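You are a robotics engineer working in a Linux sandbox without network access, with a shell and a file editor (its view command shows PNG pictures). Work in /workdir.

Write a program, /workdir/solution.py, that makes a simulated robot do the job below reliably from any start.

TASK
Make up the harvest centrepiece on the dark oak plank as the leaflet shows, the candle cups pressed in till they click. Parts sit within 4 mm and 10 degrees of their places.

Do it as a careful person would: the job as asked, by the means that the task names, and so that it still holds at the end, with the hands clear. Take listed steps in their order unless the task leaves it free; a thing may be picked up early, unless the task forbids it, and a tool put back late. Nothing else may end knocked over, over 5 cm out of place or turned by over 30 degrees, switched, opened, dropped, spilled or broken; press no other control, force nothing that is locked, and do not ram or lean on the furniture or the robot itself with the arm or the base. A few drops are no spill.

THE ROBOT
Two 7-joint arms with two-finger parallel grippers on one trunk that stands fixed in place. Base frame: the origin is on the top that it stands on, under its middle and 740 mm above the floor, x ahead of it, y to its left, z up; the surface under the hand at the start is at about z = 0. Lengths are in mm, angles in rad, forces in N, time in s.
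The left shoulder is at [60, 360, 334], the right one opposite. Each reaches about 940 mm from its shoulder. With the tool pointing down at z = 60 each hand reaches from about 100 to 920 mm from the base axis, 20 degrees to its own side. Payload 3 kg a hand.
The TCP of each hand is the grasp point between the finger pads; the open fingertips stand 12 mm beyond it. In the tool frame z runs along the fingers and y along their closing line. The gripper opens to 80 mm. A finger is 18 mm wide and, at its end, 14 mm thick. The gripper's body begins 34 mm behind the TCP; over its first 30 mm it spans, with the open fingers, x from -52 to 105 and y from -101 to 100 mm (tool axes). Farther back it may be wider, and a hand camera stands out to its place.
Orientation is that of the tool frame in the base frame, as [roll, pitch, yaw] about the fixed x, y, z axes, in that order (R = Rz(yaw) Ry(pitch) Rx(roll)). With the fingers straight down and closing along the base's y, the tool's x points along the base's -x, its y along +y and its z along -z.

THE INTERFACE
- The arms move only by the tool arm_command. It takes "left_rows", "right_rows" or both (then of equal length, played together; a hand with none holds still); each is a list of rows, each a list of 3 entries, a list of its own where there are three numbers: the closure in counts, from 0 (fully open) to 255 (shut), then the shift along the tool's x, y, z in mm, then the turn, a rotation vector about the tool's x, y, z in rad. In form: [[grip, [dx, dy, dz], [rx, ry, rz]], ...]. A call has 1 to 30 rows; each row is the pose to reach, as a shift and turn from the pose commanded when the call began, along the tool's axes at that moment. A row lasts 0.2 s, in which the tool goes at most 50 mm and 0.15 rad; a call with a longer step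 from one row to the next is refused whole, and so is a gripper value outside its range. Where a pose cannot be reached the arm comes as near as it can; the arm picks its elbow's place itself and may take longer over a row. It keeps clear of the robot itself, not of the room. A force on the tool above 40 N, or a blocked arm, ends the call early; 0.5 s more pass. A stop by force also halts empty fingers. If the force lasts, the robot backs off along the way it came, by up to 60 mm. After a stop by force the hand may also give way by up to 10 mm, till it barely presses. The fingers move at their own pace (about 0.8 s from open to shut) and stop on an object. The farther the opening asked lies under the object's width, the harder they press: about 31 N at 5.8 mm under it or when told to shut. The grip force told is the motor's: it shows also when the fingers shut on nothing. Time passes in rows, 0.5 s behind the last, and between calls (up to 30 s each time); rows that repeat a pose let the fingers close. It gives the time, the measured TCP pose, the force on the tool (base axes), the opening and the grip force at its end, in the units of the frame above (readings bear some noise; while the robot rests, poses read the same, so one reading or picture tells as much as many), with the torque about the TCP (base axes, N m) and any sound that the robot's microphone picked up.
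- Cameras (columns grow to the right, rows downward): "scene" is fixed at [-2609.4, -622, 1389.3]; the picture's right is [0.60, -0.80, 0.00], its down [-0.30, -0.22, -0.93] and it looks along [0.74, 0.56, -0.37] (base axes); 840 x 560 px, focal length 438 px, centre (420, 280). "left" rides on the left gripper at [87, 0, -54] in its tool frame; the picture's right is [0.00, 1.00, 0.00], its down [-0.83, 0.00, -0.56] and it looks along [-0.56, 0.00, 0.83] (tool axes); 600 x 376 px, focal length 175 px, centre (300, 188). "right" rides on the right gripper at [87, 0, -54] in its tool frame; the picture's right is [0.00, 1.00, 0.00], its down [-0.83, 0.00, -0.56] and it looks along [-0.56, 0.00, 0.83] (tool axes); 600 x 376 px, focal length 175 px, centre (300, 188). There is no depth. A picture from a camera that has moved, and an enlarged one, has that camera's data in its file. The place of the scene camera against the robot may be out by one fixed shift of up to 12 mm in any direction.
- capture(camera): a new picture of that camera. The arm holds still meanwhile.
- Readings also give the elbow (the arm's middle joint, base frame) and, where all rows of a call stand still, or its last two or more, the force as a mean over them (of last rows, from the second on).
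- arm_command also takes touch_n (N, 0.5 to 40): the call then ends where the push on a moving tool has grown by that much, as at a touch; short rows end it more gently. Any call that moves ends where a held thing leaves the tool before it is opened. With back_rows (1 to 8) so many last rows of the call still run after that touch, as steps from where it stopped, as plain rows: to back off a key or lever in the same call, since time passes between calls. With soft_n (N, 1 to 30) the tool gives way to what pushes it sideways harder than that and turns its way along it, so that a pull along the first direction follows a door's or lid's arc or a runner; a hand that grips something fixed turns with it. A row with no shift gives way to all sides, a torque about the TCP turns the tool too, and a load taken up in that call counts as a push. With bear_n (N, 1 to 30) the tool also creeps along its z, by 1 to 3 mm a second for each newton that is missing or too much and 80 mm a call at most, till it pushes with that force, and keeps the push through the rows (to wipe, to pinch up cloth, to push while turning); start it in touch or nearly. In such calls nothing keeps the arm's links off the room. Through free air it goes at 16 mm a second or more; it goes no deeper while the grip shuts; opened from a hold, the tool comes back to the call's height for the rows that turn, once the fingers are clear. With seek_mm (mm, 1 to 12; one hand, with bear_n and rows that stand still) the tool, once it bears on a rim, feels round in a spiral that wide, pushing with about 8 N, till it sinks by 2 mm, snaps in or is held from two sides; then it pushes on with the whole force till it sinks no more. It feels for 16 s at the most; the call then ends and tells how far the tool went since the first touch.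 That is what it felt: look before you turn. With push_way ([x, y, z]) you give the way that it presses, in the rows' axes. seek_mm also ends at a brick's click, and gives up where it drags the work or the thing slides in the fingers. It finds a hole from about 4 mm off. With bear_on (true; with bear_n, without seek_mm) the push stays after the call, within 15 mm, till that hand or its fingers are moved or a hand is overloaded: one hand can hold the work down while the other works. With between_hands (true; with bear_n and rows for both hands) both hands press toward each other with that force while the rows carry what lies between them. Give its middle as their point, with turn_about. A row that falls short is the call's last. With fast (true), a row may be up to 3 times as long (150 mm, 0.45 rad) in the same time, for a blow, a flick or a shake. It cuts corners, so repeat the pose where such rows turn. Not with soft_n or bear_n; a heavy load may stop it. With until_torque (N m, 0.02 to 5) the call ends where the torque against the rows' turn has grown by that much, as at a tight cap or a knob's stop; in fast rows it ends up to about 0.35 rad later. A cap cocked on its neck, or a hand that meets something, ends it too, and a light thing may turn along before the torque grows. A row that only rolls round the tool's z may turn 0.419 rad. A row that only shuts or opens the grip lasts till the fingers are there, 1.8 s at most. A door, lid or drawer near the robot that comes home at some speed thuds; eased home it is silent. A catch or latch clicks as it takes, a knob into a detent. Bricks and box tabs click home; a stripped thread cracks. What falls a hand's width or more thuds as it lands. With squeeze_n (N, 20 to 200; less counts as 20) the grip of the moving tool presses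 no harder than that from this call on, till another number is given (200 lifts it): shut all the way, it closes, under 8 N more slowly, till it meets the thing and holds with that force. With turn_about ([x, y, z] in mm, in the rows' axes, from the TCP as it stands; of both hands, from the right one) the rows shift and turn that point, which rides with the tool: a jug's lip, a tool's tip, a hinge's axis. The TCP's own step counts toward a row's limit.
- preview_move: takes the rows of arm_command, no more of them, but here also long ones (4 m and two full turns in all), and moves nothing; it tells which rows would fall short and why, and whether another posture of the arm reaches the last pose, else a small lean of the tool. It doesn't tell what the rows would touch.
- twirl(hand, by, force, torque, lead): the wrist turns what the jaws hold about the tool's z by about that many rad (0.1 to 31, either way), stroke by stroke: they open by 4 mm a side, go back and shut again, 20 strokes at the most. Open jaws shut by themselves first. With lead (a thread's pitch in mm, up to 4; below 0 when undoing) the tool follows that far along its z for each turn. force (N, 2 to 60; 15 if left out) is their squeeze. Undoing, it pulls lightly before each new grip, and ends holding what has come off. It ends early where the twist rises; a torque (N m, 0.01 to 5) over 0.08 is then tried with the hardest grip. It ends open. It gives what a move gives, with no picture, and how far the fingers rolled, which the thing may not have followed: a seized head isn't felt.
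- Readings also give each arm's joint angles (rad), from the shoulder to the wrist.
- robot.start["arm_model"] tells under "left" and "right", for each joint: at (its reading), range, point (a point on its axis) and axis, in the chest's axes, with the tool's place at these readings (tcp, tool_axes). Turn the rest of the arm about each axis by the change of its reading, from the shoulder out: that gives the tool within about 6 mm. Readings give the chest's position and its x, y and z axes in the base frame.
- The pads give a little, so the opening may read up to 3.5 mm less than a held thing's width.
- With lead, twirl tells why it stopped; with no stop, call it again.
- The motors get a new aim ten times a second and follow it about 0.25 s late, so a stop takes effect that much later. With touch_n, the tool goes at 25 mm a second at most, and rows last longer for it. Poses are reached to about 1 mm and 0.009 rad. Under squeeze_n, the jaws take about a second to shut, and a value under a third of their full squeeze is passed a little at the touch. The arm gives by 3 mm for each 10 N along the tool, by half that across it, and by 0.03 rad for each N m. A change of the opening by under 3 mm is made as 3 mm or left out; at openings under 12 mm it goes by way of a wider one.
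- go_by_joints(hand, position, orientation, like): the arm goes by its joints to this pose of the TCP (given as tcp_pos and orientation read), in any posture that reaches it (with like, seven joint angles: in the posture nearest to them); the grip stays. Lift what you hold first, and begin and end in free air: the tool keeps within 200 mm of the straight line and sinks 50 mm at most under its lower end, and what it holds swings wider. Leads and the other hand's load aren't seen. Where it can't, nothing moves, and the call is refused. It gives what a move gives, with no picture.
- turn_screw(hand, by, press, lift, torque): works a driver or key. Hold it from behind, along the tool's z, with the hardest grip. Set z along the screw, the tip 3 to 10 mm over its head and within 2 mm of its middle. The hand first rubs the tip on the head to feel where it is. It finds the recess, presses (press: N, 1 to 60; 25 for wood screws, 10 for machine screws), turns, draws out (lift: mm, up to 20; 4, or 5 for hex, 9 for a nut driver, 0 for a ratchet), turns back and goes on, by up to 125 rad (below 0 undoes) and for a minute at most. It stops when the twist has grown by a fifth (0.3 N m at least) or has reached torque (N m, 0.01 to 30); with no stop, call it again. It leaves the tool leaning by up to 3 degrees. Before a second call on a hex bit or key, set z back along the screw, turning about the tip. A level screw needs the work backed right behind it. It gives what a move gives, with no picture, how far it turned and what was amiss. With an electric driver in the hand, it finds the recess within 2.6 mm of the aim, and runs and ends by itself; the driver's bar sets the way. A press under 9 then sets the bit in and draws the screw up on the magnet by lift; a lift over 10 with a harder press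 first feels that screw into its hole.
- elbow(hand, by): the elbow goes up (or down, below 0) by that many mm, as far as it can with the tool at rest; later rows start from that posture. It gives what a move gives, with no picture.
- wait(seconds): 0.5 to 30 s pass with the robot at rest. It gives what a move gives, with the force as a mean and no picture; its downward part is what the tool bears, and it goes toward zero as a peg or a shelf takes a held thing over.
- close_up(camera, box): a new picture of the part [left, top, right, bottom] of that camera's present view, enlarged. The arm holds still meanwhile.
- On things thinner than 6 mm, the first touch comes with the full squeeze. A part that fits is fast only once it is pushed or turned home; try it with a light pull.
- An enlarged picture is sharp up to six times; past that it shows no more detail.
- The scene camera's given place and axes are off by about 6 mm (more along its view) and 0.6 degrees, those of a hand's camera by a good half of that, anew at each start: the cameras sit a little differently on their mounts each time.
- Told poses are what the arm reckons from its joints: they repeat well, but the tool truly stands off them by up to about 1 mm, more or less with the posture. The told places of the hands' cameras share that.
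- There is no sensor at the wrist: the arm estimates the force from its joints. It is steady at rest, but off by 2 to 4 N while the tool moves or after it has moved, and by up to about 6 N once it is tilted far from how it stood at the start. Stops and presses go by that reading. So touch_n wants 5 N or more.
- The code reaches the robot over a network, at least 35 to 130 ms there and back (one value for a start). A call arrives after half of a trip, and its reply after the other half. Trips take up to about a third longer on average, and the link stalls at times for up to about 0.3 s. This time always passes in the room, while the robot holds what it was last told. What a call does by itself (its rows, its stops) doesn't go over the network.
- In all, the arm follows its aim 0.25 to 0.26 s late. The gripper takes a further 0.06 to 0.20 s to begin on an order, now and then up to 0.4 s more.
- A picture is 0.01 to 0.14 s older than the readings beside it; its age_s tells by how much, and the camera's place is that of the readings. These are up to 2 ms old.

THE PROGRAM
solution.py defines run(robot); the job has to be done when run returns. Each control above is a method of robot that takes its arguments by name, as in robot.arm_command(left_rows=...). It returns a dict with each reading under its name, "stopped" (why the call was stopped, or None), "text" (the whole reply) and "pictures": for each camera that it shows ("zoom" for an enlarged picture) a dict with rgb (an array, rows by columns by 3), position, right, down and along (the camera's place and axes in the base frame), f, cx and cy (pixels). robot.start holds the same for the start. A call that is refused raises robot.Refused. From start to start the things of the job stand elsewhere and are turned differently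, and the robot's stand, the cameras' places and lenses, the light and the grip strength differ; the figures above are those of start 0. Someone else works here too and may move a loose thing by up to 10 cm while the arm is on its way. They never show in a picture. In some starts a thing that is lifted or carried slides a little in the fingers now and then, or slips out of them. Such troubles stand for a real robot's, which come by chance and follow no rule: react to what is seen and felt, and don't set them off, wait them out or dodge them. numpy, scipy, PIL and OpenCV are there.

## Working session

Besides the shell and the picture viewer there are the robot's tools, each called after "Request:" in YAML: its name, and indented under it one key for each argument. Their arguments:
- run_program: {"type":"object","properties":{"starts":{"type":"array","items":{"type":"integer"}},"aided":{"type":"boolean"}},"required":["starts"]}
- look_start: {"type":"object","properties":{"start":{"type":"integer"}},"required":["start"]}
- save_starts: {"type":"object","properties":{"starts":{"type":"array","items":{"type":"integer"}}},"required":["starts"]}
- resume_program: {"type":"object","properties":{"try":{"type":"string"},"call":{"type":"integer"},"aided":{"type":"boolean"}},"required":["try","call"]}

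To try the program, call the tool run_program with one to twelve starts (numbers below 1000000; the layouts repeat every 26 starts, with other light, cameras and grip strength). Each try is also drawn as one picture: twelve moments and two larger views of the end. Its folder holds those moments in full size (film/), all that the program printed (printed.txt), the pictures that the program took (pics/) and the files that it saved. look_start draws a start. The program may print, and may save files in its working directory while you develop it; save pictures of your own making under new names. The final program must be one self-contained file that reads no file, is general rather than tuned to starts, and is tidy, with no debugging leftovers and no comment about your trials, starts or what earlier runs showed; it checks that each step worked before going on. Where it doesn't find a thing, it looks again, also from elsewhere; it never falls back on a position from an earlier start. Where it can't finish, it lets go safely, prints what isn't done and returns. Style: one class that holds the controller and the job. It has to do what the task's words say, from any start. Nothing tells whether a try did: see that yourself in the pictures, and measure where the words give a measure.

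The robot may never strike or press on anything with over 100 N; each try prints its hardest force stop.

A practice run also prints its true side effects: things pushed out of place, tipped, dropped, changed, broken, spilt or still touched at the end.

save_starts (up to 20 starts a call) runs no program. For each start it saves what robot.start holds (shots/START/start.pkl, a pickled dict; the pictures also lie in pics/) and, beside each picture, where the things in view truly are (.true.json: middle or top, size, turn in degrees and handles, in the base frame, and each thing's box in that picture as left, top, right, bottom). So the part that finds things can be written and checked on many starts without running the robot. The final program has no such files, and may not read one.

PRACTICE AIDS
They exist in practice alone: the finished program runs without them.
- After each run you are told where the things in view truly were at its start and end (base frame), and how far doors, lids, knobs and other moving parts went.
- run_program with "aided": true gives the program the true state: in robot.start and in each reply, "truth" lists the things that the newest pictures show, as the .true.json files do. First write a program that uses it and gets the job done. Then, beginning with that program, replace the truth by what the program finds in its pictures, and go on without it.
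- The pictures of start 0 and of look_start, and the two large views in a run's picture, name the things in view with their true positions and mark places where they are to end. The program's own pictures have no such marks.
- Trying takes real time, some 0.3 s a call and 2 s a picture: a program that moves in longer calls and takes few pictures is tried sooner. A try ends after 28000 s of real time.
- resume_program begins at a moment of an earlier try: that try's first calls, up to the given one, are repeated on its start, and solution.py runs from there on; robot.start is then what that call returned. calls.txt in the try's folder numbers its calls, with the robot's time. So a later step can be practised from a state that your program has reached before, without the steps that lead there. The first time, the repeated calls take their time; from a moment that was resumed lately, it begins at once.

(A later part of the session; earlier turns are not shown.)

```bash
cd /workdir && for d in runs/080_*; do echo "== $d snaps: $(grep -c snap $d/log.txt) thuds: $(grep -ci thud $d/log.txt)"; grep -E "SETBACK|REFUSED|SWING|NO ROUTE|SHORT|NO MEASURE|NO TIP|lean|shove|END" $d/log.txt | cut -c1-170; done
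```

```text
== runs/080_start112 snaps: 3 thuds: 0
[ 262] SHORT right [-1.86 -6.24 44.53] [-2.24 -1.46 -3.53] own 406.71 other 294.05 268.72 plinth 60.0 mast 60.0 joint 0.82
[ 558] lean 4.71 1
[ 628] lean 0.74 2
[ 708] lean 1.44 1
[ 773] NO ROUTE right 35 [ 0.87  0.07 -0.82  2.46  1.11  0.97  0.8 ] [ 0.77 -0.2   0.4   2.88 -2.06  0.43 -0.51] other [ 1.03  0.05 -0.19  2.38 -0.    0.57 -3.06]
[ 785] NO ROUTE right 50 [ 0.87  0.07 -0.82  2.46  1.11  0.97  0.8 ] [ 0.77 -0.2   0.4   2.88 -2.06  0.43 -0.51] other [ 1.03  0.05 -0.19  2.38 -0.    0.57 -3.06]
[ 799] NO ROUTE right 20 [ 0.87  0.07 -0.82  2.46  1.11  0.97  0.8 ] [ 0.77 -0.2   0.4   2.88 -2.06  0.43 -0.51] other [ 1.03  0.05 -0.19  2.38 -0.    0.57 -3.06]
[ 904] SWING right None None [-0.15  1.11  1.41  2.52 -2.26  1.38 -1.17] [ 0.02 -0.09 -0.01 -0.01  0.04 -0.06  0.05]
[ 907] SWING right None None [-0.13  1.39  1.49  2.49 -2.28  1.61 -1.25] [ 0.01 -0.1  -0.01 -0.01  0.06 -0.07  0.05]
[ 918] NO ROUTE right 35 [-0.12  1.29  1.48  2.48 -2.22  1.54 -1.2 ] [ 0.75 -0.7  -0.95  2.   -0.6   1.7  -0.6 ] other [ 0.6  -0.02  0.02  2.57  0.    0.6  -1.13]
[ 926] NO ROUTE right 50 [-0.12  1.29  1.48  2.48 -2.22  1.54 -1.2 ] [ 0.75 -0.7  -0.95  2.   -0.6   1.7  -0.6 ] other [ 0.6  -0.02  0.02  2.57  0.    0.6  -1.13]
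[1249] NO ROUTE right 35 [ 0.7  -0.66 -0.93  2.   -0.56  1.67 -0.63] [-0.35 -0.72  1.12  2.79 -2.35 -0.49 -3.05] other [ 0.27  0.2   0.54  2.56 -0.98  0.38  1.77]
[1260] NO ROUTE right 50 [ 0.7  -0.66 -0.93  2.   -0.56  1.67 -0.63] [-0.35 -0.72  1.12  2.79 -2.35 -0.49 -3.05] other [ 0.27  0.2   0.54  2.56 -0.98  0.38  1.77]
[1274] NO ROUTE right 20 [ 0.7  -0.66 -0.93  2.   -0.56  1.67 -0.63] [-0.35 -0.72  1.12  2.79 -2.35 -0.49 -3.05] other [ 0.27  0.2   0.54  2.56 -0.98  0.38  1.77]
[1542] SWING right None None [ 2.43 -0.64 -0.9   2.34 -0.89  1.38 -1.25] [-0.08  0.06  0.05  0.01  0.05 -0.05 -0.03]
[1569] END 1673.6 cpu 171.41 [385.79 -29.28   4.64]
== runs/080_start113 snaps: 3 thuds: 0
[ 342] SETBACK the fingers didn't get round the candle cup
[ 737] NO ROUTE left 35 [-0.32  0.71  0.02  1.79  0.62  1.55  0.42] [ 0.63 -0.34  0.45  2.91 -0.65  0.4   1.67] other [0.82 0.9  0.12 1.32 0.58 1.48 0.76]
[ 752] NO ROUTE left 50 [-0.32  0.71  0.02  1.79  0.62  1.55  0.42] [ 0.63 -0.34  0.45  2.91 -0.65  0.4   1.67] other [0.82 0.9  0.12 1.32 0.58 1.48 0.76]
[ 797] NO ROUTE left 35 [ 0.6  -0.34  0.49  2.92 -0.64  0.39  1.65] [ 0.75 -0.7  -0.95  2.   -0.6   1.7  -0.6 ] other [0.82 0.9  0.12 1.32 0.58 1.48 0.76]
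[ 811] NO ROUTE left 50 [ 0.6  -0.34  0.49  2.92 -0.64  0.39  1.65] [ 0.75 -0.7  -0.95  2.   -0.6   1.7  -0.6 ] other [0.82 0.9  0.12 1.32 0.58 1.48 0.76]
[ 850] lean 6.23 1
[ 912] lean 4.34 2
[ 973] lean 3.12 3
[1036] lean 3.11 4
[1102] lean 1.38 5
[1125] SHORT left [  9.14  -3.23 -54.08] [-7.74  3.03 46.68] own 412.83 other 43.98 124.45 plinth 43.96 mast 60.0 joint 0.52
[1125] SHORT left [  7.74  -3.03 -46.68] [-7.74  3.03 46.78] own 412.8 other 43.96 124.45 plinth 43.96 mast 60.0 joint 0.52
[1127] SETBACK the fingers didn't get round the heather posy
[1193] SHORT left [  8.51  -3.53 -53.84] [-8.01  2.73 44.94] own 412.61 other 44.3 122.4 plinth 43.9 mast 60.0 joint 0.52
[1194] SHORT left [  8.01  -2.73 -44.94] [-7.91  2.83 44.94] own 412.58 other 44.43 122.42 plinth 44.04 mast 60.0 joint 0.52
[1195] SETBACK the fingers didn't get round the heather posy
[1394] lean 1.31 1
[1593] SWING right None None [ 0.23 -0.91 -0.53  2.82  1.81  2.04  0.5 ] [-0.46  0.12  0.35  0.03  0.23  0.32  0.12]
[2092] END 2388.8 cpu 252.52 [328.97 157.03   4.69]
== runs/080_start117 snaps: 3 thuds: 0
[ 219] NO ROUTE left 35 [ 0.56 -0.16  0.09  2.71  0.31  0.92  0.42] [ 0.87 -0.59  0.76  2.97  0.41  1.07 -0.38] other [ 0.7  -0.66 -0.93  2.   -0.56  1.68 -0.63]
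[ 272] NO ROUTE left 35 [-0.66  0.11 -0.59  2.71  0.31  1.39  0.05] [ 1.2  -0.4   0.08  2.97  2.3  -0.35 -1.62] other [ 0.6   0.68  0.42  1.87  0.91  0.75 -2.17]
[ 276] NO ROUTE left 50 [-0.66  0.11 -0.59  2.71  0.31  1.39  0.05] [ 1.2  -0.4   0.08  2.97  2.3  -0.35 -1.62] other [ 0.6   0.68  0.42  1.87  0.91  0.75 -2.17]
[ 303] NO ROUTE left 35 [ 1.21 -0.4   0.07  2.97  2.29 -0.36 -1.61] [ 0.75 -0.7  -0.95  2.   -0.6   1.7  -0.6 ] other [ 0.6   0.68  0.42  1.87  0.91  0.75 -2.17]
[ 310] NO ROUTE left 50 [ 1.21 -0.4   0.07  2.97  2.29 -0.36 -1.61] [ 0.75 -0.7  -0.95  2.   -0.6   1.7  -0.6 ] other [ 0.6   0.68  0.42  1.87  0.91  0.75 -2.17]
[ 515] NO ROUTE right 35 [-0.01  0.59  0.05  2.02  0.88  1.33  0.49] [ 0.72 -0.04  0.57  2.86  1.98 -0.44 -0.75] other [ 0.47  0.42  0.38  2.17  0.27  1.   -2.56]
[ 522] NO ROUTE right 50 [-0.01  0.59  0.05  2.02  0.88  1.33  0.49] [ 0.72 -0.04  0.57  2.86  1.98 -0.44 -0.75] other [ 0.47  0.42  0.38  2.17  0.27  1.   -2.56]
[ 577] NO ROUTE right 35 [ 0.7  -0.04  0.59  2.86  1.98 -0.44 -0.75] [ 0.75 -0.7  -0.95  2.   -0.6   1.7  -0.6 ] other [ 0.47  0.42  0.38  2.17  0.27  1.   -2.56]
[ 591] NO ROUTE right 50 [ 0.7  -0.04  0.59  2.86  1.98 -0.44 -0.75] [ 0.75 -0.7  -0.95  2.   -0.6   1.7  -0.6 ] other [ 0.47  0.42  0.38  2.17  0.27  1.   -2.56]
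[ 599] NO ROUTE right 20 [ 0.7  -0.04  0.59  2.86  1.98 -0.44 -0.75] [ 0.75 -0.7  -0.95  2.   -0.6   1.7  -0.6 ] other [ 0.47  0.42  0.38  2.17  0.27  1.   -2.56]
[ 709] NO ROUTE left 35 [-0.43  0.39  0.02  2.38  0.99  1.22  0.36] [ 0.34 -0.27  0.9   2.77 -0.49  0.44  1.67] other [0.77 0.73 0.15 1.61 0.53 1.41 0.65]
[ 720] NO ROUTE left 50 [-0.43  0.39  0.02  2.38  0.99  1.22  0.36] [ 0.34 -0.27  0.9   2.77 -0.49  0.44  1.67] other [0.77 0.73 0.15 1.61 0.53 1.41 0.65]
[ 732] NO ROUTE left 20 [-0.43  0.39  0.02  2.38  0.99  1.22  0.36] [ 0.34 -0.27  0.9   2.77 -0.49  0.44  1.67] other [0.77 0.73 0.15 1.61 0.53 1.41 0.65]
[ 749] NO ROUTE left 35 [-0.43  0.39  0.02  2.38  0.99  1.22  0.36] [ 0.04 -0.22  0.99  2.82 -0.74  0.28  1.73] other [0.77 0.73 0.15 1.61 0.53 1.41 0.65]
[ 764] NO ROUTE left 50 [-0.43  0.39  0.02  2.38  0.99  1.22  0.36] [ 0.04 -0.22  0.99  2.82 -0.74  0.28  1.73] other [0.77 0.73 0.15 1.61 0.53 1.41 0.65]
[ 818] NO ROUTE left 35 [ 0.03 -0.22  0.99  2.82 -0.74  0.29  1.73] [ 0.75 -0.7  -0.95  2.   -0.6   1.7  -0.6 ] other [0.77 0.74 0.15 1.61 0.53 1.41 0.65]
[ 823] NO ROUTE left 50 [ 0.03 -0.22  0.99  2.82 -0.74  0.29  1.73] [ 0.75 -0.7  -0.95  2.   -0.6   1.7  -0.6 ] other [0.77 0.74 0.15 1.61 0.53 1.41 0.65]
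[ 839] SWING left None None [ 0.94 -0.9   0.38  2.26 -0.79  1.73 -0.02] [ 0.09  0.03 -0.04 -0.01 -0.04  0.05  0.04]
[ 865] lean 1.72 1
[ 926] NO ROUTE left 35 [ 1.47  0.17 -0.3   2.43 -0.79  0.51  1.87] [ 0.75 -0.7  -0.95  2.   -0.6   1.7  -0.6 ] other [0.54 0.48 0.21 2.04 0.5  1.29 0.52]
[ 930] NO ROUTE left 50 [ 1.47  0.17 -0.3   2.43 -0.79  0.51  1.87] [ 0.75 -0.7  -0.95  2.   -0.6   1.7  -0.6 ] other [0.54 0.48 0.21 2.04 0.5  1.29 0.52]
[ 976] lean 1.45 1
[1649] END 1629.7 cpu 228.89 [305.87  96.75   4.7 ]
== runs/080_start118 snaps: 3 thuds: 0
[ 367] SWING right None None [ 0.4  -0.9  -0.11  2.39 -1.6   0.   -0.2 ] [-0.31  0.05  0.18 -0.17 -0.53 -0.22  0.69]
[ 700] lean 4.22 1
[ 765] lean 2.94 2
[ 826] lean 0.68 3
[ 901] lean 6.17 1
[ 962] lean 5.25 2
[1024] lean 0.78 3
[1509] SETBACK the green gourd is not where it was
[1779] END 2050.7 cpu 162.53 [345.57 100.67   4.89]
== runs/080_start119 snaps: 3 thuds: 0
[ 470] NO ROUTE right 35 [-0.32 -0.7   1.23  2.71 -2.44 -0.5  -2.81] [-0.02  0.16  0.5   2.27  0.13  1.12 -2.74] other [-0.21  0.27  0.96  2.61 -0.55  0.43  1.17]
[ 479] NO ROUTE right 50 [-0.32 -0.7   1.23  2.71 -2.44 -0.5  -2.81] [-0.02  0.16  0.5   2.27  0.13  1.12 -2.74] other [-0.21  0.27  0.96  2.61 -0.55  0.43  1.17]
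[ 659] lean 0.67 1
[ 740] SWING left None None [ 2.28 -0.74 -0.6   1.98 -1.23  2.85 -0.12] [-0.13  0.05  0.05  0.01  0.02 -0.08 -0.05]
[ 771] lean 4.65 1
[ 836] lean 0.48 2
[ 879] SWING right None None [ 0.74 -0.91 -0.46  2.4  -0.98  0.63 -0.67] [-0.39  0.1   0.24  0.05  0.44 -0.21 -0.29]
[1105] NO MEASURE 0
[1213] NO ROUTE left 35 [ 0.7  -0.66 -0.93  2.   -0.57  1.68 -0.63] [-0.74  0.36  0.11  2.43  0.34  1.37  0.18] other [ 1.07  0.48  0.2   2.1  -1.48  0.61 -0.97]
[1218] NO ROUTE left 50 [ 0.7  -0.66 -0.93  2.   -0.57  1.68 -0.63] [-0.74  0.36  0.11  2.43  0.34  1.37  0.18] other [ 1.07  0.48  0.2   2.1  -1.48  0.61 -0.97]
[1223] NO ROUTE left 20 [ 0.7  -0.66 -0.93  2.   -0.57  1.68 -0.63] [-0.74  0.36  0.11  2.43  0.34  1.37  0.18] other [ 1.07  0.48  0.2   2.1  -1.48  0.61 -0.97]
[1239] NO ROUTE left 35 [ 0.7  -0.66 -0.93  2.   -0.57  1.68 -0.63] [-0.69  0.38  0.18  2.55  0.44  1.21  0.18] other [ 1.07  0.48  0.2   2.1  -1.48  0.61 -0.97]
[1253] NO ROUTE left 50 [ 0.7  -0.66 -0.93  2.   -0.57  1.68 -0.63] [-0.69  0.38  0.18  2.55  0.44  1.21  0.18] other [ 1.07  0.48  0.2   2.1  -1.48  0.61 -0.97]
[1263] NO ROUTE left 20 [ 0.7  -0.66 -0.93  2.   -0.57  1.68 -0.63] [-0.69  0.38  0.18  2.55  0.44  1.21  0.18] other [ 1.07  0.48  0.2   2.1  -1.48  0.61 -0.97]
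[1276] NO ROUTE left 35 [ 0.7  -0.66 -0.93  2.   -0.57  1.68 -0.63] [-1.06  0.41  0.31  2.22  0.17  1.54  0.24] other [ 1.07  0.48  0.2   2.1  -1.48  0.61 -0.97]
[1285] NO ROUTE left 50 [ 0.7  -0.66 -0.93  2.   -0.57  1.68 -0.63] [-1.06  0.41  0.31  2.22  0.17  1.54  0.24] other [ 1.07  0.48  0.2   2.1  -1.48  0.61 -0.97]
[1291] NO ROUTE left 20 [ 0.7  -0.66 -0.93  2.   -0.57  1.68 -0.63] [-1.06  0.41  0.31  2.22  0.17  1.54  0.24] other [ 1.07  0.48  0.2   2.1  -1.48  0.61 -0.97]
[1613] END 1664.1 cpu 182.03 [313.64 170.32   4.72]
== runs/080_start120 snaps: 3 thuds: 0
[ 720] lean 0.57 1
[ 842] NO ROUTE right 35 [-0.03  0.21  0.52  2.77  1.39  0.96  0.24] [ 1.67 -0.03 -0.33  2.59 -0.89  0.42  1.6 ] other [0.   0.05 0.58 2.72 0.43 1.16 0.25]
[ 846] NO ROUTE right 50 [-0.03  0.21  0.52  2.77  1.39  0.96  0.24] [ 1.67 -0.03 -0.33  2.59 -0.89  0.42  1.6 ] other [0.   0.05 0.58 2.72 0.43 1.16 0.25]
[ 894] lean 0.02 1
[1559] END 1654.5 cpu 142.82 [237.25  98.86   1.37]
== runs/080_start121 snaps: 3 thuds: 0
[ 341] SETBACK the candle cup is not in the fingers
[ 582] NO ROUTE right 35 [ 1.46  0.16 -0.15  2.33 -0.69  0.66  1.87] [ 0.75 -0.7  -0.95  2.   -0.6   1.7  -0.6 ] other [0.66 0.52 0.1  2.01 0.51 1.31 0.45]
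[ 587] NO ROUTE right 50 [ 1.46  0.16 -0.15  2.33 -0.69  0.66  1.87] [ 0.75 -0.7  -0.95  2.   -0.6   1.7  -0.6 ] other [0.66 0.52 0.1  2.01 0.51 1.31 0.45]
[ 730] lean 1.53 1
[ 817] lean 3.3 1
[ 884] lean 4.46 2
[ 955] lean 4.03 3
[1021] lean 0.89 4
[1323] NO TIP
[1734] END 1959.4 cpu 169.6 [310.1  100.05   4.71]
== runs/080_start123 snaps: 3 thuds: 0
[ 427] SETBACK the candle cup is not in the fingers
[ 744] lean 0.47 1
[ 893] lean 4.67 1
[ 958] lean 1.35 2
[1530] NO ROUTE left 35 [ 0.7  -0.66 -0.93  2.01 -0.57  1.67 -0.63] [-2.36  0.45  1.    2.7   0.4   1.02  0.49] other [ 1.08  0.93  0.2   1.19 -0.06  1.29 -2.73]
[1542] NO ROUTE left 50 [ 0.7  -0.66 -0.93  2.01 -0.57  1.67 -0.63] [-2.36  0.45  1.    2.7   0.4   1.02  0.49] other [ 1.08  0.93  0.2   1.19 -0.06  1.29 -2.73]
[1548] NO ROUTE left 20 [ 0.7  -0.66 -0.93  2.01 -0.57  1.67 -0.63] [-2.36  0.45  1.    2.7   0.4   1.02  0.49] other [ 1.08  0.93  0.2   1.19 -0.06  1.29 -2.73]
[1555] NO ROUTE left 35 [ 0.7  -0.66 -0.93  2.01 -0.57  1.67 -0.63] [-2.4   0.6   1.03  2.85  0.3   0.77  0.55] other [ 1.08  0.93  0.2   1.19 -0.06  1.29 -2.73]
[1562] NO ROUTE left 50 [ 0.7  -0.66 -0.93  2.01 -0.57  1.67 -0.63] [-2.4   0.6   1.03  2.85  0.3   0.77  0.55] other [ 1.08  0.93  0.2   1.19 -0.06  1.29 -2.73]
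[1568] NO ROUTE left 20 [ 0.7  -0.66 -0.93  2.01 -0.57  1.67 -0.63] [-2.4   0.6   1.03  2.85  0.3   0.77  0.55] other [ 1.08  0.93  0.2   1.19 -0.06  1.29 -2.73]
[1576] NO ROUTE left 35 [ 0.7  -0.66 -0.93  2.01 -0.57  1.67 -0.63] [-2.4   1.25  1.33  2.46 -0.45  1.36  1.23] other [ 1.08  0.93  0.2   1.19 -0.06  1.29 -2.73]
[1583] NO ROUTE left 50 [ 0.7  -0.66 -0.93  2.01 -0.57  1.67 -0.63] [-2.4   1.25  1.33  2.46 -0.45  1.36  1.23] other [ 1.08  0.93  0.2   1.19 -0.06  1.29 -2.73]
[1591] NO ROUTE left 20 [ 0.7  -0.66 -0.93  2.01 -0.57  1.67 -0.63] [-2.4   1.25  1.33  2.46 -0.45  1.36  1.23] other [ 1.08  0.93  0.2   1.19 -0.06  1.29 -2.73]
[1598] NO ROUTE left 35 [ 0.7  -0.66 -0.93  2.01 -0.57  1.67 -0.63] [-2.46  0.51  1.04  2.48  0.26  1.21  0.61] other [ 1.08  0.93  0.2   1.19 -0.06  1.29 -2.73]
[1605] NO ROUTE left 50 [ 0.7  -0.66 -0.93  2.01 -0.57  1.67 -0.63] [-2.46  0.51  1.04  2.48  0.26  1.21  0.61] other [ 1.08  0.93  0.2   1.19 -0.06  1.29 -2.73]
[1611] NO ROUTE left 20 [ 0.7  -0.66 -0.93  2.01 -0.57  1.67 -0.63] [-2.46  0.51  1.04  2.48  0.26  1.21  0.61] other [ 1.08  0.93  0.2   1.19 -0.06  1.29 -2.73]
[1707] END 1789.8 cpu 230.8 [259.16 180.41   1.58]
== runs/080_start124 snaps: 3 thuds: 0
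[ 599] lean 4.84 1
[ 632] NO ROUTE right 35 [ 0.78  0.48 -0.13  2.24  1.49  1.09  0.48] [ 0.64 -0.24  0.53  2.94  1.78  0.72  0.61] other [ 0.68 -0.07  0.37  2.86 -0.2   1.16 -0.13]
[ 684] lean 4.05 2
[ 721] NO ROUTE right 35 [ 0.75  0.48 -0.1   2.24  1.48  1.08  0.48] [ 0.61 -0.24  0.57  2.94  1.78  0.73  0.61] other [ 0.63 -0.07  0.42  2.86 -0.2   1.17 -0.13]
[ 735] NO ROUTE right 50 [ 0.75  0.48 -0.1   2.24  1.48  1.08  0.48] [ 0.61 -0.24  0.57  2.94  1.78  0.73  0.61] other [ 0.63 -0.07  0.42  2.86 -0.2   1.17 -0.13]
[ 770] NO ROUTE right 35 [ 0.64 -0.24  0.53  2.94  1.77  0.72  0.62] [ 0.75 -0.7  -0.95  2.   -0.6   1.7  -0.6 ] other [ 0.63 -0.07  0.42  2.86 -0.2   1.17 -0.13]
[ 787] NO ROUTE right 50 [ 0.64 -0.24  0.53  2.94  1.77  0.72  0.62] [ 0.75 -0.7  -0.95  2.   -0.6   1.7  -0.6 ] other [ 0.63 -0.07  0.42  2.86 -0.2   1.17 -0.13]
[ 838] lean 6.17 3
[ 931] lean 0.73 4
[ 979] NO ROUTE right 35 [0.03 0.41 0.52 2.45 1.28 0.9  0.43] [ 2.15 -0.36 -0.71  2.57 -0.89  0.78  1.54] other [ 0.56  0.22  0.12  2.5  -0.38  1.37 -0.15]
[ 984] NO ROUTE right 50 [0.03 0.41 0.52 2.45 1.28 0.9  0.43] [ 2.15 -0.36 -0.71  2.57 -0.89  0.78  1.54] other [ 0.56  0.22  0.12  2.5  -0.38  1.37 -0.15]
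[1006] NO ROUTE right 35 [ 2.07 -0.35 -0.64  2.57 -0.86  0.75  1.52] [ 0.75 -0.7  -0.95  2.   -0.6   1.7  -0.6 ] other [ 0.56  0.22  0.12  2.5  -0.38  1.37 -0.15]
[1011] NO ROUTE right 50 [ 2.07 -0.35 -0.64  2.57 -0.86  0.75  1.52] [ 0.75 -0.7  -0.95  2.   -0.6   1.7  -0.6 ] other [ 0.56  0.22  0.12  2.5  -0.38  1.37 -0.15]
[1024] SWING right None None [ 2.21 -0.62 -0.68  2.58 -0.93  0.91  0.89] [-0.1   0.04  0.08  0.01  0.06 -0.05 -0.04]
[1025] SWING right None None [ 2.38 -0.96 -1.03  2.57 -0.5   1.66  0.68] [-0.08  0.08  0.05  0.01  0.05 -0.05 -0.07]
[1052] lean 5.26 1
[1122] lean 3.83 2
[1179] SWING left None None [ 1.73 -0.91 -0.49  2.96 -0.63  1.47 -3.55] [ 0.23 -0.12 -0.22 -0.02 -0.14  0.15  0.15]
[1181] lean 2.4 3
[1318] NO ROUTE left 35 [ 0.7  -0.66 -0.93  2.01 -0.57  1.68 -0.63] [-1.39 -0.31  1.07  2.75  0.29  1.63 -0.13] other [ 0.74  0.32  0.65  2.31 -0.92  0.24  0.87]
[1328] NO ROUTE left 50 [ 0.7  -0.66 -0.93  2.01 -0.57  1.68 -0.63] [-1.39 -0.31  1.07  2.75  0.29  1.63 -0.13] other [ 0.74  0.32  0.65  2.31 -0.92  0.24  0.87]
[1336] NO ROUTE left 20 [ 0.7  -0.66 -0.93  2.01 -0.57  1.68 -0.63] [-1.39 -0.31  1.07  2.75  0.29  1.63 -0.13] other [ 0.74  0.32  0.65  2.31 -0.92  0.24  0.87]
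[1351] NO ROUTE left 35 [ 0.7  -0.66 -0.93  2.01 -0.57  1.68 -0.63] [-1.46 -0.48  0.81  2.74  0.02  1.76 -0.38] other [ 0.74  0.32  0.65  2.31 -0.92  0.24  0.87]
< truncated lines 150-152 >
...0.87]
[1394] NO ROUTE left 50 [ 0.7  -0.66 -0.93  2.01 -0.57  1.68 -0.63] [-1.41 -0.48  0.92  2.59  0.25  1.67 -0.26] other [ 0.74  0.32  0.65  2.31 -0.92  0.24  0.87]
[1409] NO ROUTE left 20 [ 0.7  -0.66 -0.93  2.01 -0.57  1.68 -0.63] [-1.41 -0.48  0.92  2.59  0.25  1.67 -0.26] other [ 0.74  0.32  0.65  2.31 -0.92  0.24  0.87]
[1449] NO ROUTE left 35 [ 0.87  0.2  -0.08  2.19  0.2   1.52  0.17] [-0.93 -0.39  0.78  2.95  0.44  1.32 -0.07] other [ 0.74  0.32  0.65  2.31 -0.92  0.24  0.87]
[1457] NO ROUTE left 50 [ 0.87  0.2  -0.08  2.19  0.2   1.52  0.17] [-0.93 -0.39  0.78  2.95  0.44  1.32 -0.07] other [ 0.74  0.32  0.65  2.31 -0.92  0.24  0.87]
[1464] NO ROUTE left 20 [ 0.87  0.2  -0.08  2.19  0.2   1.52  0.17] [-0.93 -0.39  0.78  2.95  0.44  1.32 -0.07] other [ 0.74  0.32  0.65  2.31 -0.92  0.24  0.87]
[1489] SWING left None None [ 1.46 -0.78 -0.89  2.32 -0.19  1.76 -0.12] [-0.06  0.05  0.03  0.    0.04 -0.01 -0.05]
[1719] SETBACK the orange gourd is not where it was
[1919] NO TIP
[1949] NO ROUTE right 35 [ 0.7  -0.66 -0.93  2.   -0.57  1.68 -0.63] [-0.32  0.37  1.64  2.51 -1.09  0.5  -2.  ] other [ 1.43  0.41 -0.64  2.09  2.18  0.26 -2.07]
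[1954] NO ROUTE right 50 [ 0.7  -0.66 -0.93  2.   -0.57  1.68 -0.63] [-0.32  0.37  1.64  2.51 -1.09  0.5  -2.  ] other [ 1.43  0.41 -0.64  2.09  2.18  0.26 -2.07]
[1982] NO ROUTE right 35 [-0.32  0.38  1.64  2.51 -1.1   0.51 -1.98] [ 0.75 -0.7  -0.95  2.   -0.6   1.7  -0.6 ] other [ 1.43  0.41 -0.64  2.09  2.18  0.26 -2.07]
[1987] NO ROUTE right 50 [-0.32  0.38  1.64  2.51 -1.1   0.51 -1.98] [ 0.75 -0.7  -0.95  2.   -0.6   1.7  -0.6 ] other [ 1.43  0.41 -0.64  2.09  2.18  0.26 -2.07]
[1991] NO ROUTE right 20 [-0.32  0.38  1.64  2.51 -1.1   0.51 -1.98] [ 0.75 -0.7  -0.95  2.   -0.6   1.7  -0.6 ] other [ 1.43  0.41 -0.64  2.09  2.18  0.26 -2.07]
[2169] END 2239.2 cpu 311.36 [250.01 205.65   0.13]
== runs/080_start125 snaps: 3 thuds: 0
[ 439] NO MEASURE 1
[ 722] lean 1.04 1
[ 801] NO ROUTE left 35 [ 0.07 -0.15 -0.07  2.82 -2.14 -0.44  1.17] [ 1.46 -0.29  0.16  2.82  2.45 -0.29 -1.93] other [0.69 0.37 0.23 2.23 0.61 1.19 0.51]
[ 818] NO ROUTE left 50 [ 0.07 -0.15 -0.07  2.82 -2.14 -0.44  1.17] [ 1.46 -0.29  0.16  2.82  2.45 -0.29 -1.93] other [0.69 0.37 0.23 2.23 0.61 1.19 0.51]
[ 825] NO ROUTE left 20 [ 0.07 -0.15 -0.07  2.82 -2.14 -0.44  1.17] [ 1.46 -0.29  0.16  2.82  2.45 -0.29 -1.93] other [0.69 0.37 0.23 2.23 0.61 1.19 0.51]
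[ 915] lean 3.07 1
[ 990] lean 0.5 2
[1340] NO ROUTE left 35 [ 0.3   0.14  0.26  2.17  0.21  1.22 -2.68] [ 1.19  0.2   0.14  2.44 -1.06  0.16  1.29] other [ 0.62  0.21 -0.05  2.52  0.4   1.22  0.2 ]
[1349] NO ROUTE left 50 [ 0.3   0.14  0.26  2.17  0.21  1.22 -2.68] [ 1.19  0.2   0.14  2.44 -1.06  0.16  1.29] other [ 0.62  0.21 -0.05  2.52  0.4   1.22  0.2 ]
[1361] NO ROUTE left 20 [ 0.3   0.14  0.26  2.17  0.21  1.22 -2.68] [ 1.19  0.2   0.14  2.44 -1.06  0.16  1.29] other [ 0.62  0.21 -0.05  2.52  0.4   1.22  0.2 ]
[1373] NO ROUTE left 35 [ 0.3   0.14  0.26  2.17  0.21  1.22 -2.68] [-0.27  0.54  1.73  2.42 -0.68  0.94  0.36] other [ 0.62  0.21 -0.05  2.52  0.4   1.22  0.2 ]
[1383] NO ROUTE left 50 [ 0.3   0.14  0.26  2.17  0.21  1.22 -2.68] [-0.27  0.54  1.73  2.42 -0.68  0.94  0.36] other [ 0.62  0.21 -0.05  2.52  0.4   1.22  0.2 ]
[1392] NO ROUTE left 20 [ 0.3   0.14  0.26  2.17  0.21  1.22 -2.68] [-0.27  0.54  1.73  2.42 -0.68  0.94  0.36] other [ 0.62  0.21 -0.05  2.52  0.4   1.22  0.2 ]
[1402] NO ROUTE left 35 [ 0.3   0.14  0.26  2.17  0.21  1.22 -2.68] [-0.33  0.44  1.78  2.41 -1.08  0.66  1.17] other [ 0.62  0.21 -0.05  2.52  0.4   1.22  0.2 ]
[1419] NO ROUTE left 50 [ 0.3   0.14  0.26  2.17  0.21  1.22 -2.68] [-0.33  0.44  1.78  2.41 -1.08  0.66  1.17] other [ 0.62  0.21 -0.05  2.52  0.4   1.22  0.2 ]
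[1429] NO ROUTE left 20 [ 0.3   0.14  0.26  2.17  0.21  1.22 -2.68] [-0.33  0.44  1.78  2.41 -1.08  0.66  1.17] other [ 0.62  0.21 -0.05  2.52  0.4   1.22  0.2 ]
[1457] NO TIP
[1674] NO ROUTE left 35 [-0.14  0.26  0.07  2.62  1.35  1.07  0.3 ] [-0.55  0.58  1.93  2.56 -0.69  0.94  0.86] other [ 0.54  0.46  0.29  2.12  0.39  1.28 -2.69]
[1681] NO ROUTE left 50 [-0.14  0.26  0.07  2.62  1.35  1.07  0.3 ] [-0.55  0.58  1.93  2.56 -0.69  0.94  0.86] other [ 0.54  0.46  0.29  2.12  0.39  1.28 -2.69]
[1703] SWING left None None [-2.31  1.53  1.14  2.08 -0.34  1.35  1.69] [ 0.04 -0.08 -0.03  0.01  0.08 -0.03 -0.07]
[1705] SWING left None None [-1.55  1.36  1.88  2.24 -0.7   1.36  1.75] [-0.02 -0.06 -0.01  0.01  0.04 -0.04 -0.04]
[1707] SWING left None None [-0.83  1.28  2.66  2.39 -1.15  1.4   1.88] [-0.44 -0.18  0.1   0.04  0.31 -0.34 -0.19]
[1717] NO ROUTE left 35 [-0.55  0.58  1.93  2.56 -0.69  0.94  0.86] [ 0.75 -0.7  -0.95  2.   -0.6   1.7  -0.6 ] other [ 0.54  0.46  0.29  2.12  0.39  1.28 -2.69]
[1724] NO ROUTE left 50 [-0.55  0.58  1.93  2.56 -0.69  0.94  0.86] [ 0.75 -0.7  -0.95  2.   -0.6   1.7  -0.6 ] other [ 0.54  0.46  0.29  2.12  0.39  1.28 -2.69]
[1731] NO ROUTE left 20 [-0.55  0.58  1.93  2.56 -0.69  0.94  0.86] [ 0.75 -0.7  -0.95  2.   -0.6   1.7  -0.6 ] other [ 0.54  0.46  0.29  2.12  0.39  1.28 -2.69]
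[1820] NO ROUTE left 35 [-0.26  0.29 -0.1   2.56  0.64  1.3   0.17] [ 1.64 -0.55 -0.17  2.85 -0.34  1.24 -3.55] other [ 0.8   0.48  0.27  2.   -0.01  1.08 -2.84]
[1826] NO ROUTE left 50 [-0.26  0.29 -0.1   2.56  0.64  1.3   0.17] [ 1.64 -0.55 -0.17  2.85 -0.34  1.24 -3.55] other [ 0.8   0.48  0.27  2.   -0.01  1.08 -2.84]
[1831] NO ROUTE left 20 [-0.26  0.29 -0.1   2.56  0.64  1.3   0.17] [ 1.64 -0.55 -0.17  2.85 -0.34  1.24 -3.55] other [ 0.8   0.48  0.27  2.   -0.01  1.08 -2.84]
[1904] END 1939.6 cpu 273.31 [257.38 -20.42   1.48]
== runs/080_start126 snaps: 3 thuds: 0
[ 641] lean 0.39 1
[ 741] NO ROUTE left 35 [ 0.71 -0.66 -0.93  2.   -0.57  1.68 -0.62] [ 0.79 -0.48 -0.69  2.74 -0.22  1.23 -2.8 ] other [ 0.72  0.75  0.71  1.78 -0.38  1.66  0.25]
[ 760] NO ROUTE left 50 [ 0.71 -0.66 -0.93  2.   -0.57  1.68 -0.62] [ 0.79 -0.48 -0.69  2.74 -0.22  1.23 -2.8 ] other [ 0.72  0.75  0.71  1.78 -0.38  1.66  0.25]
[ 779] NO MEASURE 1
[ 794] NO ROUTE left 35 [ 0.78 -0.47 -0.68  2.74 -0.21  1.23 -2.81] [ 0.75 -0.7  -0.95  2.   -0.6   1.7  -0.6 ] other [ 0.72  0.75  0.71  1.78 -0.38  1.66  0.25]
[ 815] NO ROUTE left 50 [ 0.78 -0.47 -0.68  2.74 -0.21  1.23 -2.81] [ 0.75 -0.7  -0.95  2.   -0.6   1.7  -0.6 ] other [ 0.72  0.75  0.71  1.78 -0.38  1.66  0.25]
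[ 892] lean 1.24 1
[ 953] NO ROUTE right 35 [-0.33  1.37  1.35  1.85 -0.62  1.07  1.68] [ 0.75 -0.7  -0.95  2.   -0.6   1.7  -0.6 ] other [ 0.72 -0.25  0.21  2.62  0.24  1.16  0.28]
[ 961] NO ROUTE right 50 [-0.33  1.37  1.35  1.85 -0.62  1.07  1.68] [ 0.75 -0.7  -0.95  2.   -0.6   1.7  -0.6 ] other [ 0.72 -0.25  0.21  2.62  0.24  1.16  0.28]
[1070] SWING right None None [ 2.29 -0.87 -0.78  2.54 -0.22  1.83 -1.44] [-0.07  0.04  0.05  0.    0.02 -0.01 -0.05]
[1073] SWING right None None [ 2.   -0.91 -0.87  1.87 -0.2   1.8  -1.42] [-0.22  0.18  0.04  0.01  0.16 -0.03 -0.18]
[1231] NO ROUTE left 35 [-0.09  0.66 -0.01  1.85  0.37  1.63  0.24] [ 1.67 -0.37 -0.1   2.96  2.14 -0.3  -1.69] other [ 0.68  0.56  0.25  1.88  0.08  1.09 -2.69]
[1246] NO ROUTE left 50 [-0.09  0.66 -0.01  1.85  0.37  1.63  0.24] [ 1.67 -0.37 -0.1   2.96  2.14 -0.3  -1.69] other [ 0.68  0.56  0.25  1.88  0.08  1.09 -2.69]
[1278] NO ROUTE left 35 [ 1.66 -0.37 -0.09  2.97  2.12 -0.29 -1.66] [ 0.75 -0.7  -0.95  2.   -0.6   1.7  -0.6 ] other [ 0.68  0.56  0.26  1.88  0.08  1.09 -2.69]
[1286] NO ROUTE left 50 [ 1.66 -0.37 -0.09  2.97  2.12 -0.29 -1.66] [ 0.75 -0.7  -0.95  2.   -0.6   1.7  -0.6 ] other [ 0.68  0.56  0.26  1.88  0.08  1.09 -2.69]
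[1515] NO ROUTE left 35 [ 0.7  -0.66 -0.93  2.   -0.56  1.68 -0.63] [-2.07  0.93  1.18  2.81 -0.16  0.75  1.05] other [ 0.96  0.6   0.37  1.81 -0.24  1.34 -3.07]
[1524] NO ROUTE left 50 [ 0.7  -0.66 -0.93  2.   -0.56  1.68 -0.63] [-2.07  0.93  1.18  2.81 -0.16  0.75  1.05] other [ 0.96  0.6   0.37  1.81 -0.24  1.34 -3.07]
[1531] NO ROUTE left 20 [ 0.7  -0.66 -0.93  2.   -0.56  1.68 -0.63] [-2.07  0.93  1.18  2.81 -0.16  0.75  1.05] other [ 0.96  0.6   0.37  1.81 -0.24  1.34 -3.07]
[1553] NO MEASURE 1
[1652] NO ROUTE left 35 [ 0.7  -0.66 -0.93  2.01 -0.57  1.67 -0.63] [ 0.9  -0.94 -1.04  2.81 -0.64  1.51 -2.62] other [ 1.13  0.44  0.3   2.06 -0.1   0.94 -2.91]
[1658] NO ROUTE left 50 [ 0.7  -0.66 -0.93  2.01 -0.57  1.67 -0.63] [ 0.9  -0.94 -1.04  2.81 -0.64  1.51 -2.62] other [ 1.13  0.44  0.3   2.06 -0.1   0.94 -2.91]
[1670] NO MEASURE 1
[1675] NO ROUTE left 35 [ 0.89 -0.94 -1.03  2.81 -0.64  1.5  -2.62] [ 0.75 -0.7  -0.95  2.   -0.6   1.7  -0.6 ] other [ 1.13  0.44  0.3   2.06 -0.1   0.94 -2.91]
[1681] NO ROUTE left 50 [ 0.89 -0.94 -1.03  2.81 -0.64  1.5  -2.62] [ 0.75 -0.7  -0.95  2.   -0.6   1.7  -0.6 ] other [ 1.13  0.44  0.3   2.06 -0.1   0.94 -2.91]
[1780] NO ROUTE left 35 [ 0.7  -0.66 -0.93  2.01 -0.56  1.67 -0.63] [ 0.92 -0.49 -1.85  2.71  0.24  1.11  0.61] other [ 0.94  0.47  0.5   2.06 -0.22  0.95 -2.82]
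[1785] NO ROUTE left 50 [ 0.7  -0.66 -0.93  2.01 -0.56  1.67 -0.63] [ 0.92 -0.49 -1.85  2.71  0.24  1.11  0.61] other [ 0.94  0.47  0.5   2.06 -0.22  0.95 -2.82]
[1804] NO ROUTE left 35 [ 0.92 -0.48 -1.85  2.71  0.25  1.11  0.6 ] [ 0.93  0.09 -0.37  2.56  0.06  1.28 -0.01] other [ 0.94  0.47  0.5   2.06 -0.21  0.95 -2.82]
[1808] NO ROUTE left 50 [ 0.92 -0.48 -1.85  2.71  0.25  1.11  0.6 ] [ 0.93  0.09 -0.37  2.56  0.06  1.28 -0.01] other [ 0.94  0.47  0.5   2.06 -0.21  0.95 -2.82]
[1825] NO ROUTE left 35 [ 0.93  0.09 -0.37  2.56  0.06  1.28 -0.01] [ 0.75 -0.7  -0.95  2.   -0.6   1.7  -0.6 ] other [ 0.94  0.47  0.5   2.06 -0.21  0.95 -2.82]
[1829] NO ROUTE left 50 [ 0.93  0.09 -0.37  2.56  0.06  1.28 -0.01] [ 0.75 -0.7  -0.95  2.   -0.6   1.7  -0.6 ] other [ 0.94  0.47  0.5   2.06 -0.21  0.95 -2.82]
[1907] END 1939.5 cpu 280.99 [244.95 104.43   2.88]
== runs/080_start135 snaps: 3 thuds: 1
[ 586] NO ROUTE right 35 [ 0.7  -0.66 -0.93  2.   -0.57  1.68 -0.63] [ 0.48 -0.21  0.65  2.76 -0.67  0.44  1.73] other [ 0.62  0.6   0.12  2.01 -0.33  1.79 -0.11]
[ 601] NO ROUTE right 50 [ 0.7  -0.66 -0.93  2.   -0.57  1.68 -0.63] [ 0.48 -0.21  0.65  2.76 -0.67  0.44  1.73] other [ 0.62  0.6   0.12  2.01 -0.33  1.79 -0.11]
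[ 620] NO MEASURE 1
[ 682] NO ROUTE right 35 [-0.12  0.69  1.68  2.37 -1.02  1.39 -0.46] [ 0.75 -0.7  -0.95  2.   -0.6   1.7  -0.6 ] other [ 0.67  0.46  0.15  2.02 -1.9   1.   -0.69]
[ 690] NO ROUTE right 50 [-0.12  0.69  1.68  2.37 -1.02  1.39 -0.46] [ 0.75 -0.7  -0.95  2.   -0.6   1.7  -0.6 ] other [ 0.67  0.46  0.15  2.02 -1.9   1.   -0.69]
[ 702] NO ROUTE right 20 [-0.12  0.69  1.68  2.37 -1.02  1.39 -0.46] [ 0.75 -0.7  -0.95  2.   -0.6   1.7  -0.6 ] other [ 0.67  0.46  0.15  2.02 -1.9   1.   -0.69]
[ 729] NO ROUTE right 35 [-0.12  0.69  1.68  2.37 -1.02  1.39 -0.46] [ 0.75 -0.7  -0.95  2.   -0.6   1.7  -0.6 ] other [ 0.26  0.75  0.54  1.93 -0.53  1.98 -0.06]
[ 740] NO ROUTE right 50 [-0.12  0.69  1.68  2.37 -1.02  1.39 -0.46] [ 0.75 -0.7  -0.95  2.   -0.6   1.7  -0.6 ] other [ 0.26  0.75  0.54  1.93 -0.53  1.98 -0.06]
[ 785] SWING right None None [ 1.95 -0.89 -0.44  2.61 -1.1   1.12  0.12] [-0.09  0.02  0.05  0.01  0.05 -0.06 -0.03]
[ 795] NO MEASURE 1
[ 811] NO ROUTE right 35 [ 1.2   0.14  0.1   2.46 -0.83  0.17  1.04] [ 0.75 -0.7  -0.95  2.   -0.6   1.7  -0.6 ] other [ 0.26  0.76  0.54  1.93 -0.54  1.98 -0.06]
[ 825] NO ROUTE right 50 [ 1.2   0.14  0.1   2.46 -0.83  0.17  1.04] [ 0.75 -0.7  -0.95  2.   -0.6   1.7  -0.6 ] other [ 0.26  0.76  0.54  1.93 -0.54  1.98 -0.06]
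[ 890] NO ROUTE right 35 [ 0.7  -0.66 -0.93  2.   -0.56  1.68 -0.63] [ 1.14  0.14  0.16  2.46 -0.83  0.17  1.05] other [ 0.76  0.58 -0.02  2.02 -0.29  1.76 -0.17]
[ 896] NO ROUTE right 50 [ 0.7  -0.66 -0.93  2.   -0.56  1.68 -0.63] [ 1.14  0.14  0.16  2.46 -0.83  0.17  1.05] other [ 0.76  0.58 -0.02  2.02 -0.29  1.76 -0.17]
[ 901] NO ROUTE right 20 [ 0.7  -0.66 -0.93  2.   -0.56  1.68 -0.63] [ 1.14  0.14  0.16  2.46 -0.83  0.17  1.05] other [ 0.76  0.58 -0.02  2.02 -0.29  1.76 -0.17]
[ 921] NO MEASURE 1
[ 958] NO ROUTE right 35 [ 0.7  -0.66 -0.93  2.   -0.57  1.68 -0.63] [-0.11  0.73  1.68  2.36 -1.04  1.41 -0.44] other [ 0.58  0.44  0.24  2.04 -2.    0.96 -0.69]
[ 963] NO ROUTE right 50 [ 0.7  -0.66 -0.93  2.   -0.57  1.68 -0.63] [-0.11  0.73  1.68  2.36 -1.04  1.41 -0.44] other [ 0.58  0.44  0.24  2.04 -2.    0.96 -0.69]
[ 967] NO ROUTE right 20 [ 0.7  -0.66 -0.93  2.   -0.57  1.68 -0.63] [-0.11  0.73  1.68  2.36 -1.04  1.41 -0.44] other [ 0.58  0.44  0.24  2.04 -2.    0.96 -0.69]
[1025] lean 4.83 1
[1080] lean 5.39 2
[1152] lean 0.77 3
[1174] SHORT left [ -0.35  -4.13 -24.76] [0.15 2.03 8.06] own 485.7 other 47.93 52.5 plinth 44.94 mast 60.0 joint 0.48
[1175] SHORT left [ -0.08  -2.99 -12.89] [ 0.08  2.99 12.89] own 485.66 other 47.93 52.5 plinth 44.95 mast 60.0 joint 0.48
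[1176] SHORT left [ -0.08  -2.99 -12.89] [ 0.08  2.99 12.89] own 485.66 other 47.93 52.5 plinth 44.95 mast 60.0 joint 0.48
[1176] SHORT left [ -0.08  -2.99 -12.89] [ 0.08  2.99 12.89] own 485.66 other 47.93 52.5 plinth 44.95 mast 60.0 joint 0.48
[1177] SHORT left [ -0.08  -2.99 -12.89] [ 0.08  2.99 12.89] own 485.66 other 47.93 52.5 plinth 44.95 mast 60.0 joint 0.48
[1177] SHORT left [ -0.08  -2.99 -12.89] [ 0.08  2.99 12.89] own 485.66 other 47.93 52.5 plinth 44.95 mast 60.0 joint 0.48
[1177] SHORT left [ -0.08  -2.99 -12.89] [ 0.08  2.99 12.89] own 485.66 other 47.93 52.5 plinth 44.95 mast 60.0 joint 0.48
[1178] SHORT left [-0.49  2.16 16.66] [  0.49  -2.16 -16.66] own 485.66 other 47.93 52.5 plinth 44.95 mast 60.0 joint 0.48
[1178] SETBACK the fingers didn't get round the heather posy
[1351] lean 0.91 1
[1522] SETBACK the short candle is not in the fingers
[1867] SWING right stopped (right hand): the held thing left the tool; the commanded pose is now the measured one thud [ 0.74  0.4   0.33  1.77 -0.73  1.79 -2.72] [ 0.12 
[1868] SETBACK the green gourd is not in the fingers
[1935] NO ROUTE left 35 [ 0.7  -0.66 -0.93  2.   -0.56  1.68 -0.63] [ 0.68  0.08 -1.17  2.74  0.99  1.3   0.3 ] other [ 0.84  0.7   0.55  1.71 -0.51  1.42 -3.2 ]
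[1940] NO ROUTE left 50 [ 0.7  -0.66 -0.93  2.   -0.56  1.68 -0.63] [ 0.68  0.08 -1.17  2.74  0.99  1.3   0.3 ] other [ 0.84  0.7   0.55  1.71 -0.51  1.42 -3.2 ]
[1953] NO MEASURE 1
[1958] NO ROUTE left 35 [ 0.65  0.08 -1.13  2.74  0.99  1.3   0.3 ] [ 0.75 -0.7  -0.95  2.   -0.6   1.7  -0.6 ] other [ 0.84  0.7   0.55  1.71 -0.51  1.42 -3.2 ]
[1964] NO ROUTE left 50 [ 0.65  0.08 -1.13  2.74  0.99  1.3   0.3 ] [ 0.75 -0.7  -0.95  2.   -0.6   1.7  -0.6 ] other [ 0.84  0.7   0.55  1.71 -0.51  1.42 -3.2 ]
[2060] NO ROUTE left 35 [ 0.87  0.35  0.44  2.26  0.22  0.47 -1.36] [-0.17 -0.58  1.28  2.76 -2.42 -0.5  -2.8 ] other [ 0.7  -0.66 -0.93  2.01 -0.57  1.67 -0.63]
[2065] NO ROUTE left 50 [ 0.87  0.35  0.44  2.26  0.22  0.47 -1.36] [-0.17 -0.58  1.28  2.76 -2.42 -0.5  -2.8 ] other [ 0.7  -0.66 -0.93  2.01 -0.57  1.67 -0.63]
[2167] END 2256.2 cpu 312.33 [291.21 159.49   3.7 ]
```

```bash
cd /workdir && sh dev/lg.sh 080_135 1150 1260 | cut -c1-220 | grep -v "NO ROUTE" | head -50; echo; sh dev/lg.sh 080_135 1500 1640 | cut -c1-220 | grep -v "NO ROUTE" | grep -v spot | head -30
```

```text
verify heather posy [0.83 0.26 1.78] 0.54 fit 0.56 16
lean 0.77 3
1152 ===== heather posy 3 t 944.4 cpu 167.84
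examine heather posy [302.57 -353.63 10.15] [-0.21 -0.65 0.6] tilt 82.07 fit 0.62 17
direct 0 15 [0] L9/l14,72/a72/s0/h0.6/o18/w15
SHORT left [-0.35 -4.13 -24.76] [0.15 2.03 8.06] own 485.7 other 47.93 52.5 plinth 44.94 mast 60.0 joint 0.48
check 68 2.64 0.7
SHORT left [-0.08 -2.99 -12.89] [0.08 2.99 12.89] own 485.66 other 47.93 52.5 plinth 44.95 mast 60.0 joint 0.48
SHORT left [-0.08 -2.99 -12.89] [0.08 2.99 12.89] own 485.66 other 47.93 52.5 plinth 44.95 mast 60.0 joint 0.48
SHORT left [-0.08 -2.99 -12.89] [0.08 2.99 12.89] own 485.66 other 47.93 52.5 plinth 44.95 mast 60.0 joint 0.48
SHORT left [-0.08 -2.99 -12.89] [0.08 2.99 12.89] own 485.66 other 47.93 52.5 plinth 44.95 mast 60.0 joint 0.48
SHORT left [-0.08 -2.99 -12.89] [0.08 2.99 12.89] own 485.66 other 47.93 52.5 plinth 44.95 mast 60.0 joint 0.48
SHORT left [-0.08 -2.99 -12.89] [0.08 2.99 12.89] own 485.66 other 47.93 52.5 plinth 44.95 mast 60.0 joint 0.48
shut 32.7 0.1 [-0.68 12.42 67.07] [-0.6 -0.3 2.8]
SHORT left [-0.49 2.16 16.66] [0.49 -2.16 -16.66] own 485.66 other 47.93 52.5 plinth 44.95 mast 60.0 joint 0.48
1178 SETBACK the fingers didn't get round the heather posy
1178 ===== heather posy 3 t 983.6 cpu 171.24
1194 stock 18
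extent (np.float64(-430.0), np.float64(830.0), np.float64(780.0))
examine heather posy [302.72 -353.54 9.76] [-0.15 -0.43 0.62] tilt 82.26 fit 0.61 19
direct 0 15 [0] R13/l10,72/a72/s0/h0.1/o18/w15
stopover L9/l2,3/a-80/s0/h0.1/o18/w15
check 82 0.34 0.75
shut 14.8 19.2 [0.29 -0.22 -0.25] [0.94 0.11 3.36]

verify short candle [0.49 -1.46 0.8] 0.71 fit 0.89 28
1501 ===== short candle 4 t 1370.8 cpu 211.51
examine short candle [242.63 535.69 63.] [-0.68 -1.33 -0.] tilt 0.19 fit 0.93 29
direct 0 21 [0] L2/l32,32/a32/s0/h0.0/o18/w21
check 112 1.38 0.81
shut 20.9 31.3 [-0.17 0.58 0.] [-0.73 -0.75 3.03]
shift left [0. 0. 60.] stopped in row 4 (left hand): the held thing left the tool; the commanded pose is now the measured one None [-0.3 -1.6 -0.5]
1522 SETBACK the short candle is not in the fingers
1522 ===== short candle 4 t 1404.3 cpu 213.9
1537 stock 30
extent (np.float64(-430.0), np.float64(830.0), np.float64(780.0))
examine short candle [243.02 534.88 63.] [0.44 -2.49 0.] tilt 0.09 fit 0.92 31
direct 0 21 [0] L2/l32,32/a32/s0/h0.0/o18/w21
check 126 1.81 0.79
shut 20.9 31.0 [0.19 0.58 0.2] [0.61 -0.64 2.5]
over L2/l32/a32/s0/h0.0/o12/w21 
measured short candle [0.55 0.56 -0.09] 0.89 fit 0.78 open 20.9 sep 87 32
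 push 2.2/-0 1.7/2 1.6/8
verify short candle [-0.27 0.13 0.45] 0.31 fit 0.84 33
1635 ===== white gourd 5 t 1546.8 cpu 230.73
```

```bash
cd /workdir && head -c 600 runs/080_start113/calls.txt; echo; grep -n "" runs/080_start113/log.txt | grep -n -B8 -A6 "SHORT left \[  9.14" | cut -c1-240
```

```text
1 0.8 s arm_command
2 2.0 s arm_command
3 5.4 s go_by_joints
4 7.7 s go_by_joints
5 7.8 s close_up
6 9.2 s go_by_joints
7 9.3 s close_up
8 10.6 s go_by_joints
9 10.7 s close_up
10 12.4 s go_by_joints
11 12.5 s close_up
12 14.2 s go_by_joints
13 14.3 s close_up
14 16.8 s go_by_joints
15 20.0 s go_by_joints
16 20.1 s close_up
17 21.7 s go_by_joints
18 21.8 s close_up
19 23.8 s go_by_joints
20 23.9 s close_up
21 25.6 s go_by_joints
22 25.7 s close_up
23 27.3 s go_by_joints
24 27.4 s close_up
25 31.4 s go_by_joints
26 35.3 s go_by_joints
27 36.4 s wait
28 36.5 s close_up
29 38.6 s go_by_joints
30 
183-183:[1088]   push 0.88 [-0.66  0.1   7.02] [ 0.3 -0.1] False
184-184:[1102]   anchor [(81, [5, 6, 7]), (82, [5, 6, 7, 8])] [-0.37  0.05] 0.01 [-0.19 -0.25 -0.08  0.36  0.23  0.06] max 0.36
185-185:[1102] verify heather posy [-0.43 -0.7   1.34] 1.2 fit 0.59 21
186-186:[1102] lean 1.38 5
187-187:[1102] ===== heather posy 3 t 1069.5 cpu 130.72
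188-188:[1114] examine heather posy [ 183.26 -242.39    9.27] [ 0.15 -0.91  1.  ] tilt 82.24 fit 0.63 22
189-189:[1118] direct 0 15 [0] L8/l21,64/a-64/s0/h1.1/o18/w15
190-190:[1123]   check 86 1.32 0.75
191:191:[1125] SHORT left [  9.14  -3.23 -54.08] [-7.74  3.03 46.68] own 412.83 other 43.98 124.45 plinth 43.96 mast 60.0 joint 0.52
192-192:[1125] SHORT left [  7.74  -3.03 -46.68] [-7.74  3.03 46.78] own 412.8 other 43.96 124.45 plinth 43.96 mast 60.0 joint 0.52
193-193:[1125]   shut 32.9 0.0 [-7.74  3.03 46.78] [0.3 1.6 0.5]
194-194:[1127] SETBACK the fingers didn't get round the heather posy
195-195:[1127] ===== heather posy 3 t 1111.0 cpu 133.54
196-196:[1143] stock 23
197-197:[1143] extent (np.float64(-480.0), np.float64(775.0), np.float64(780.0))
```

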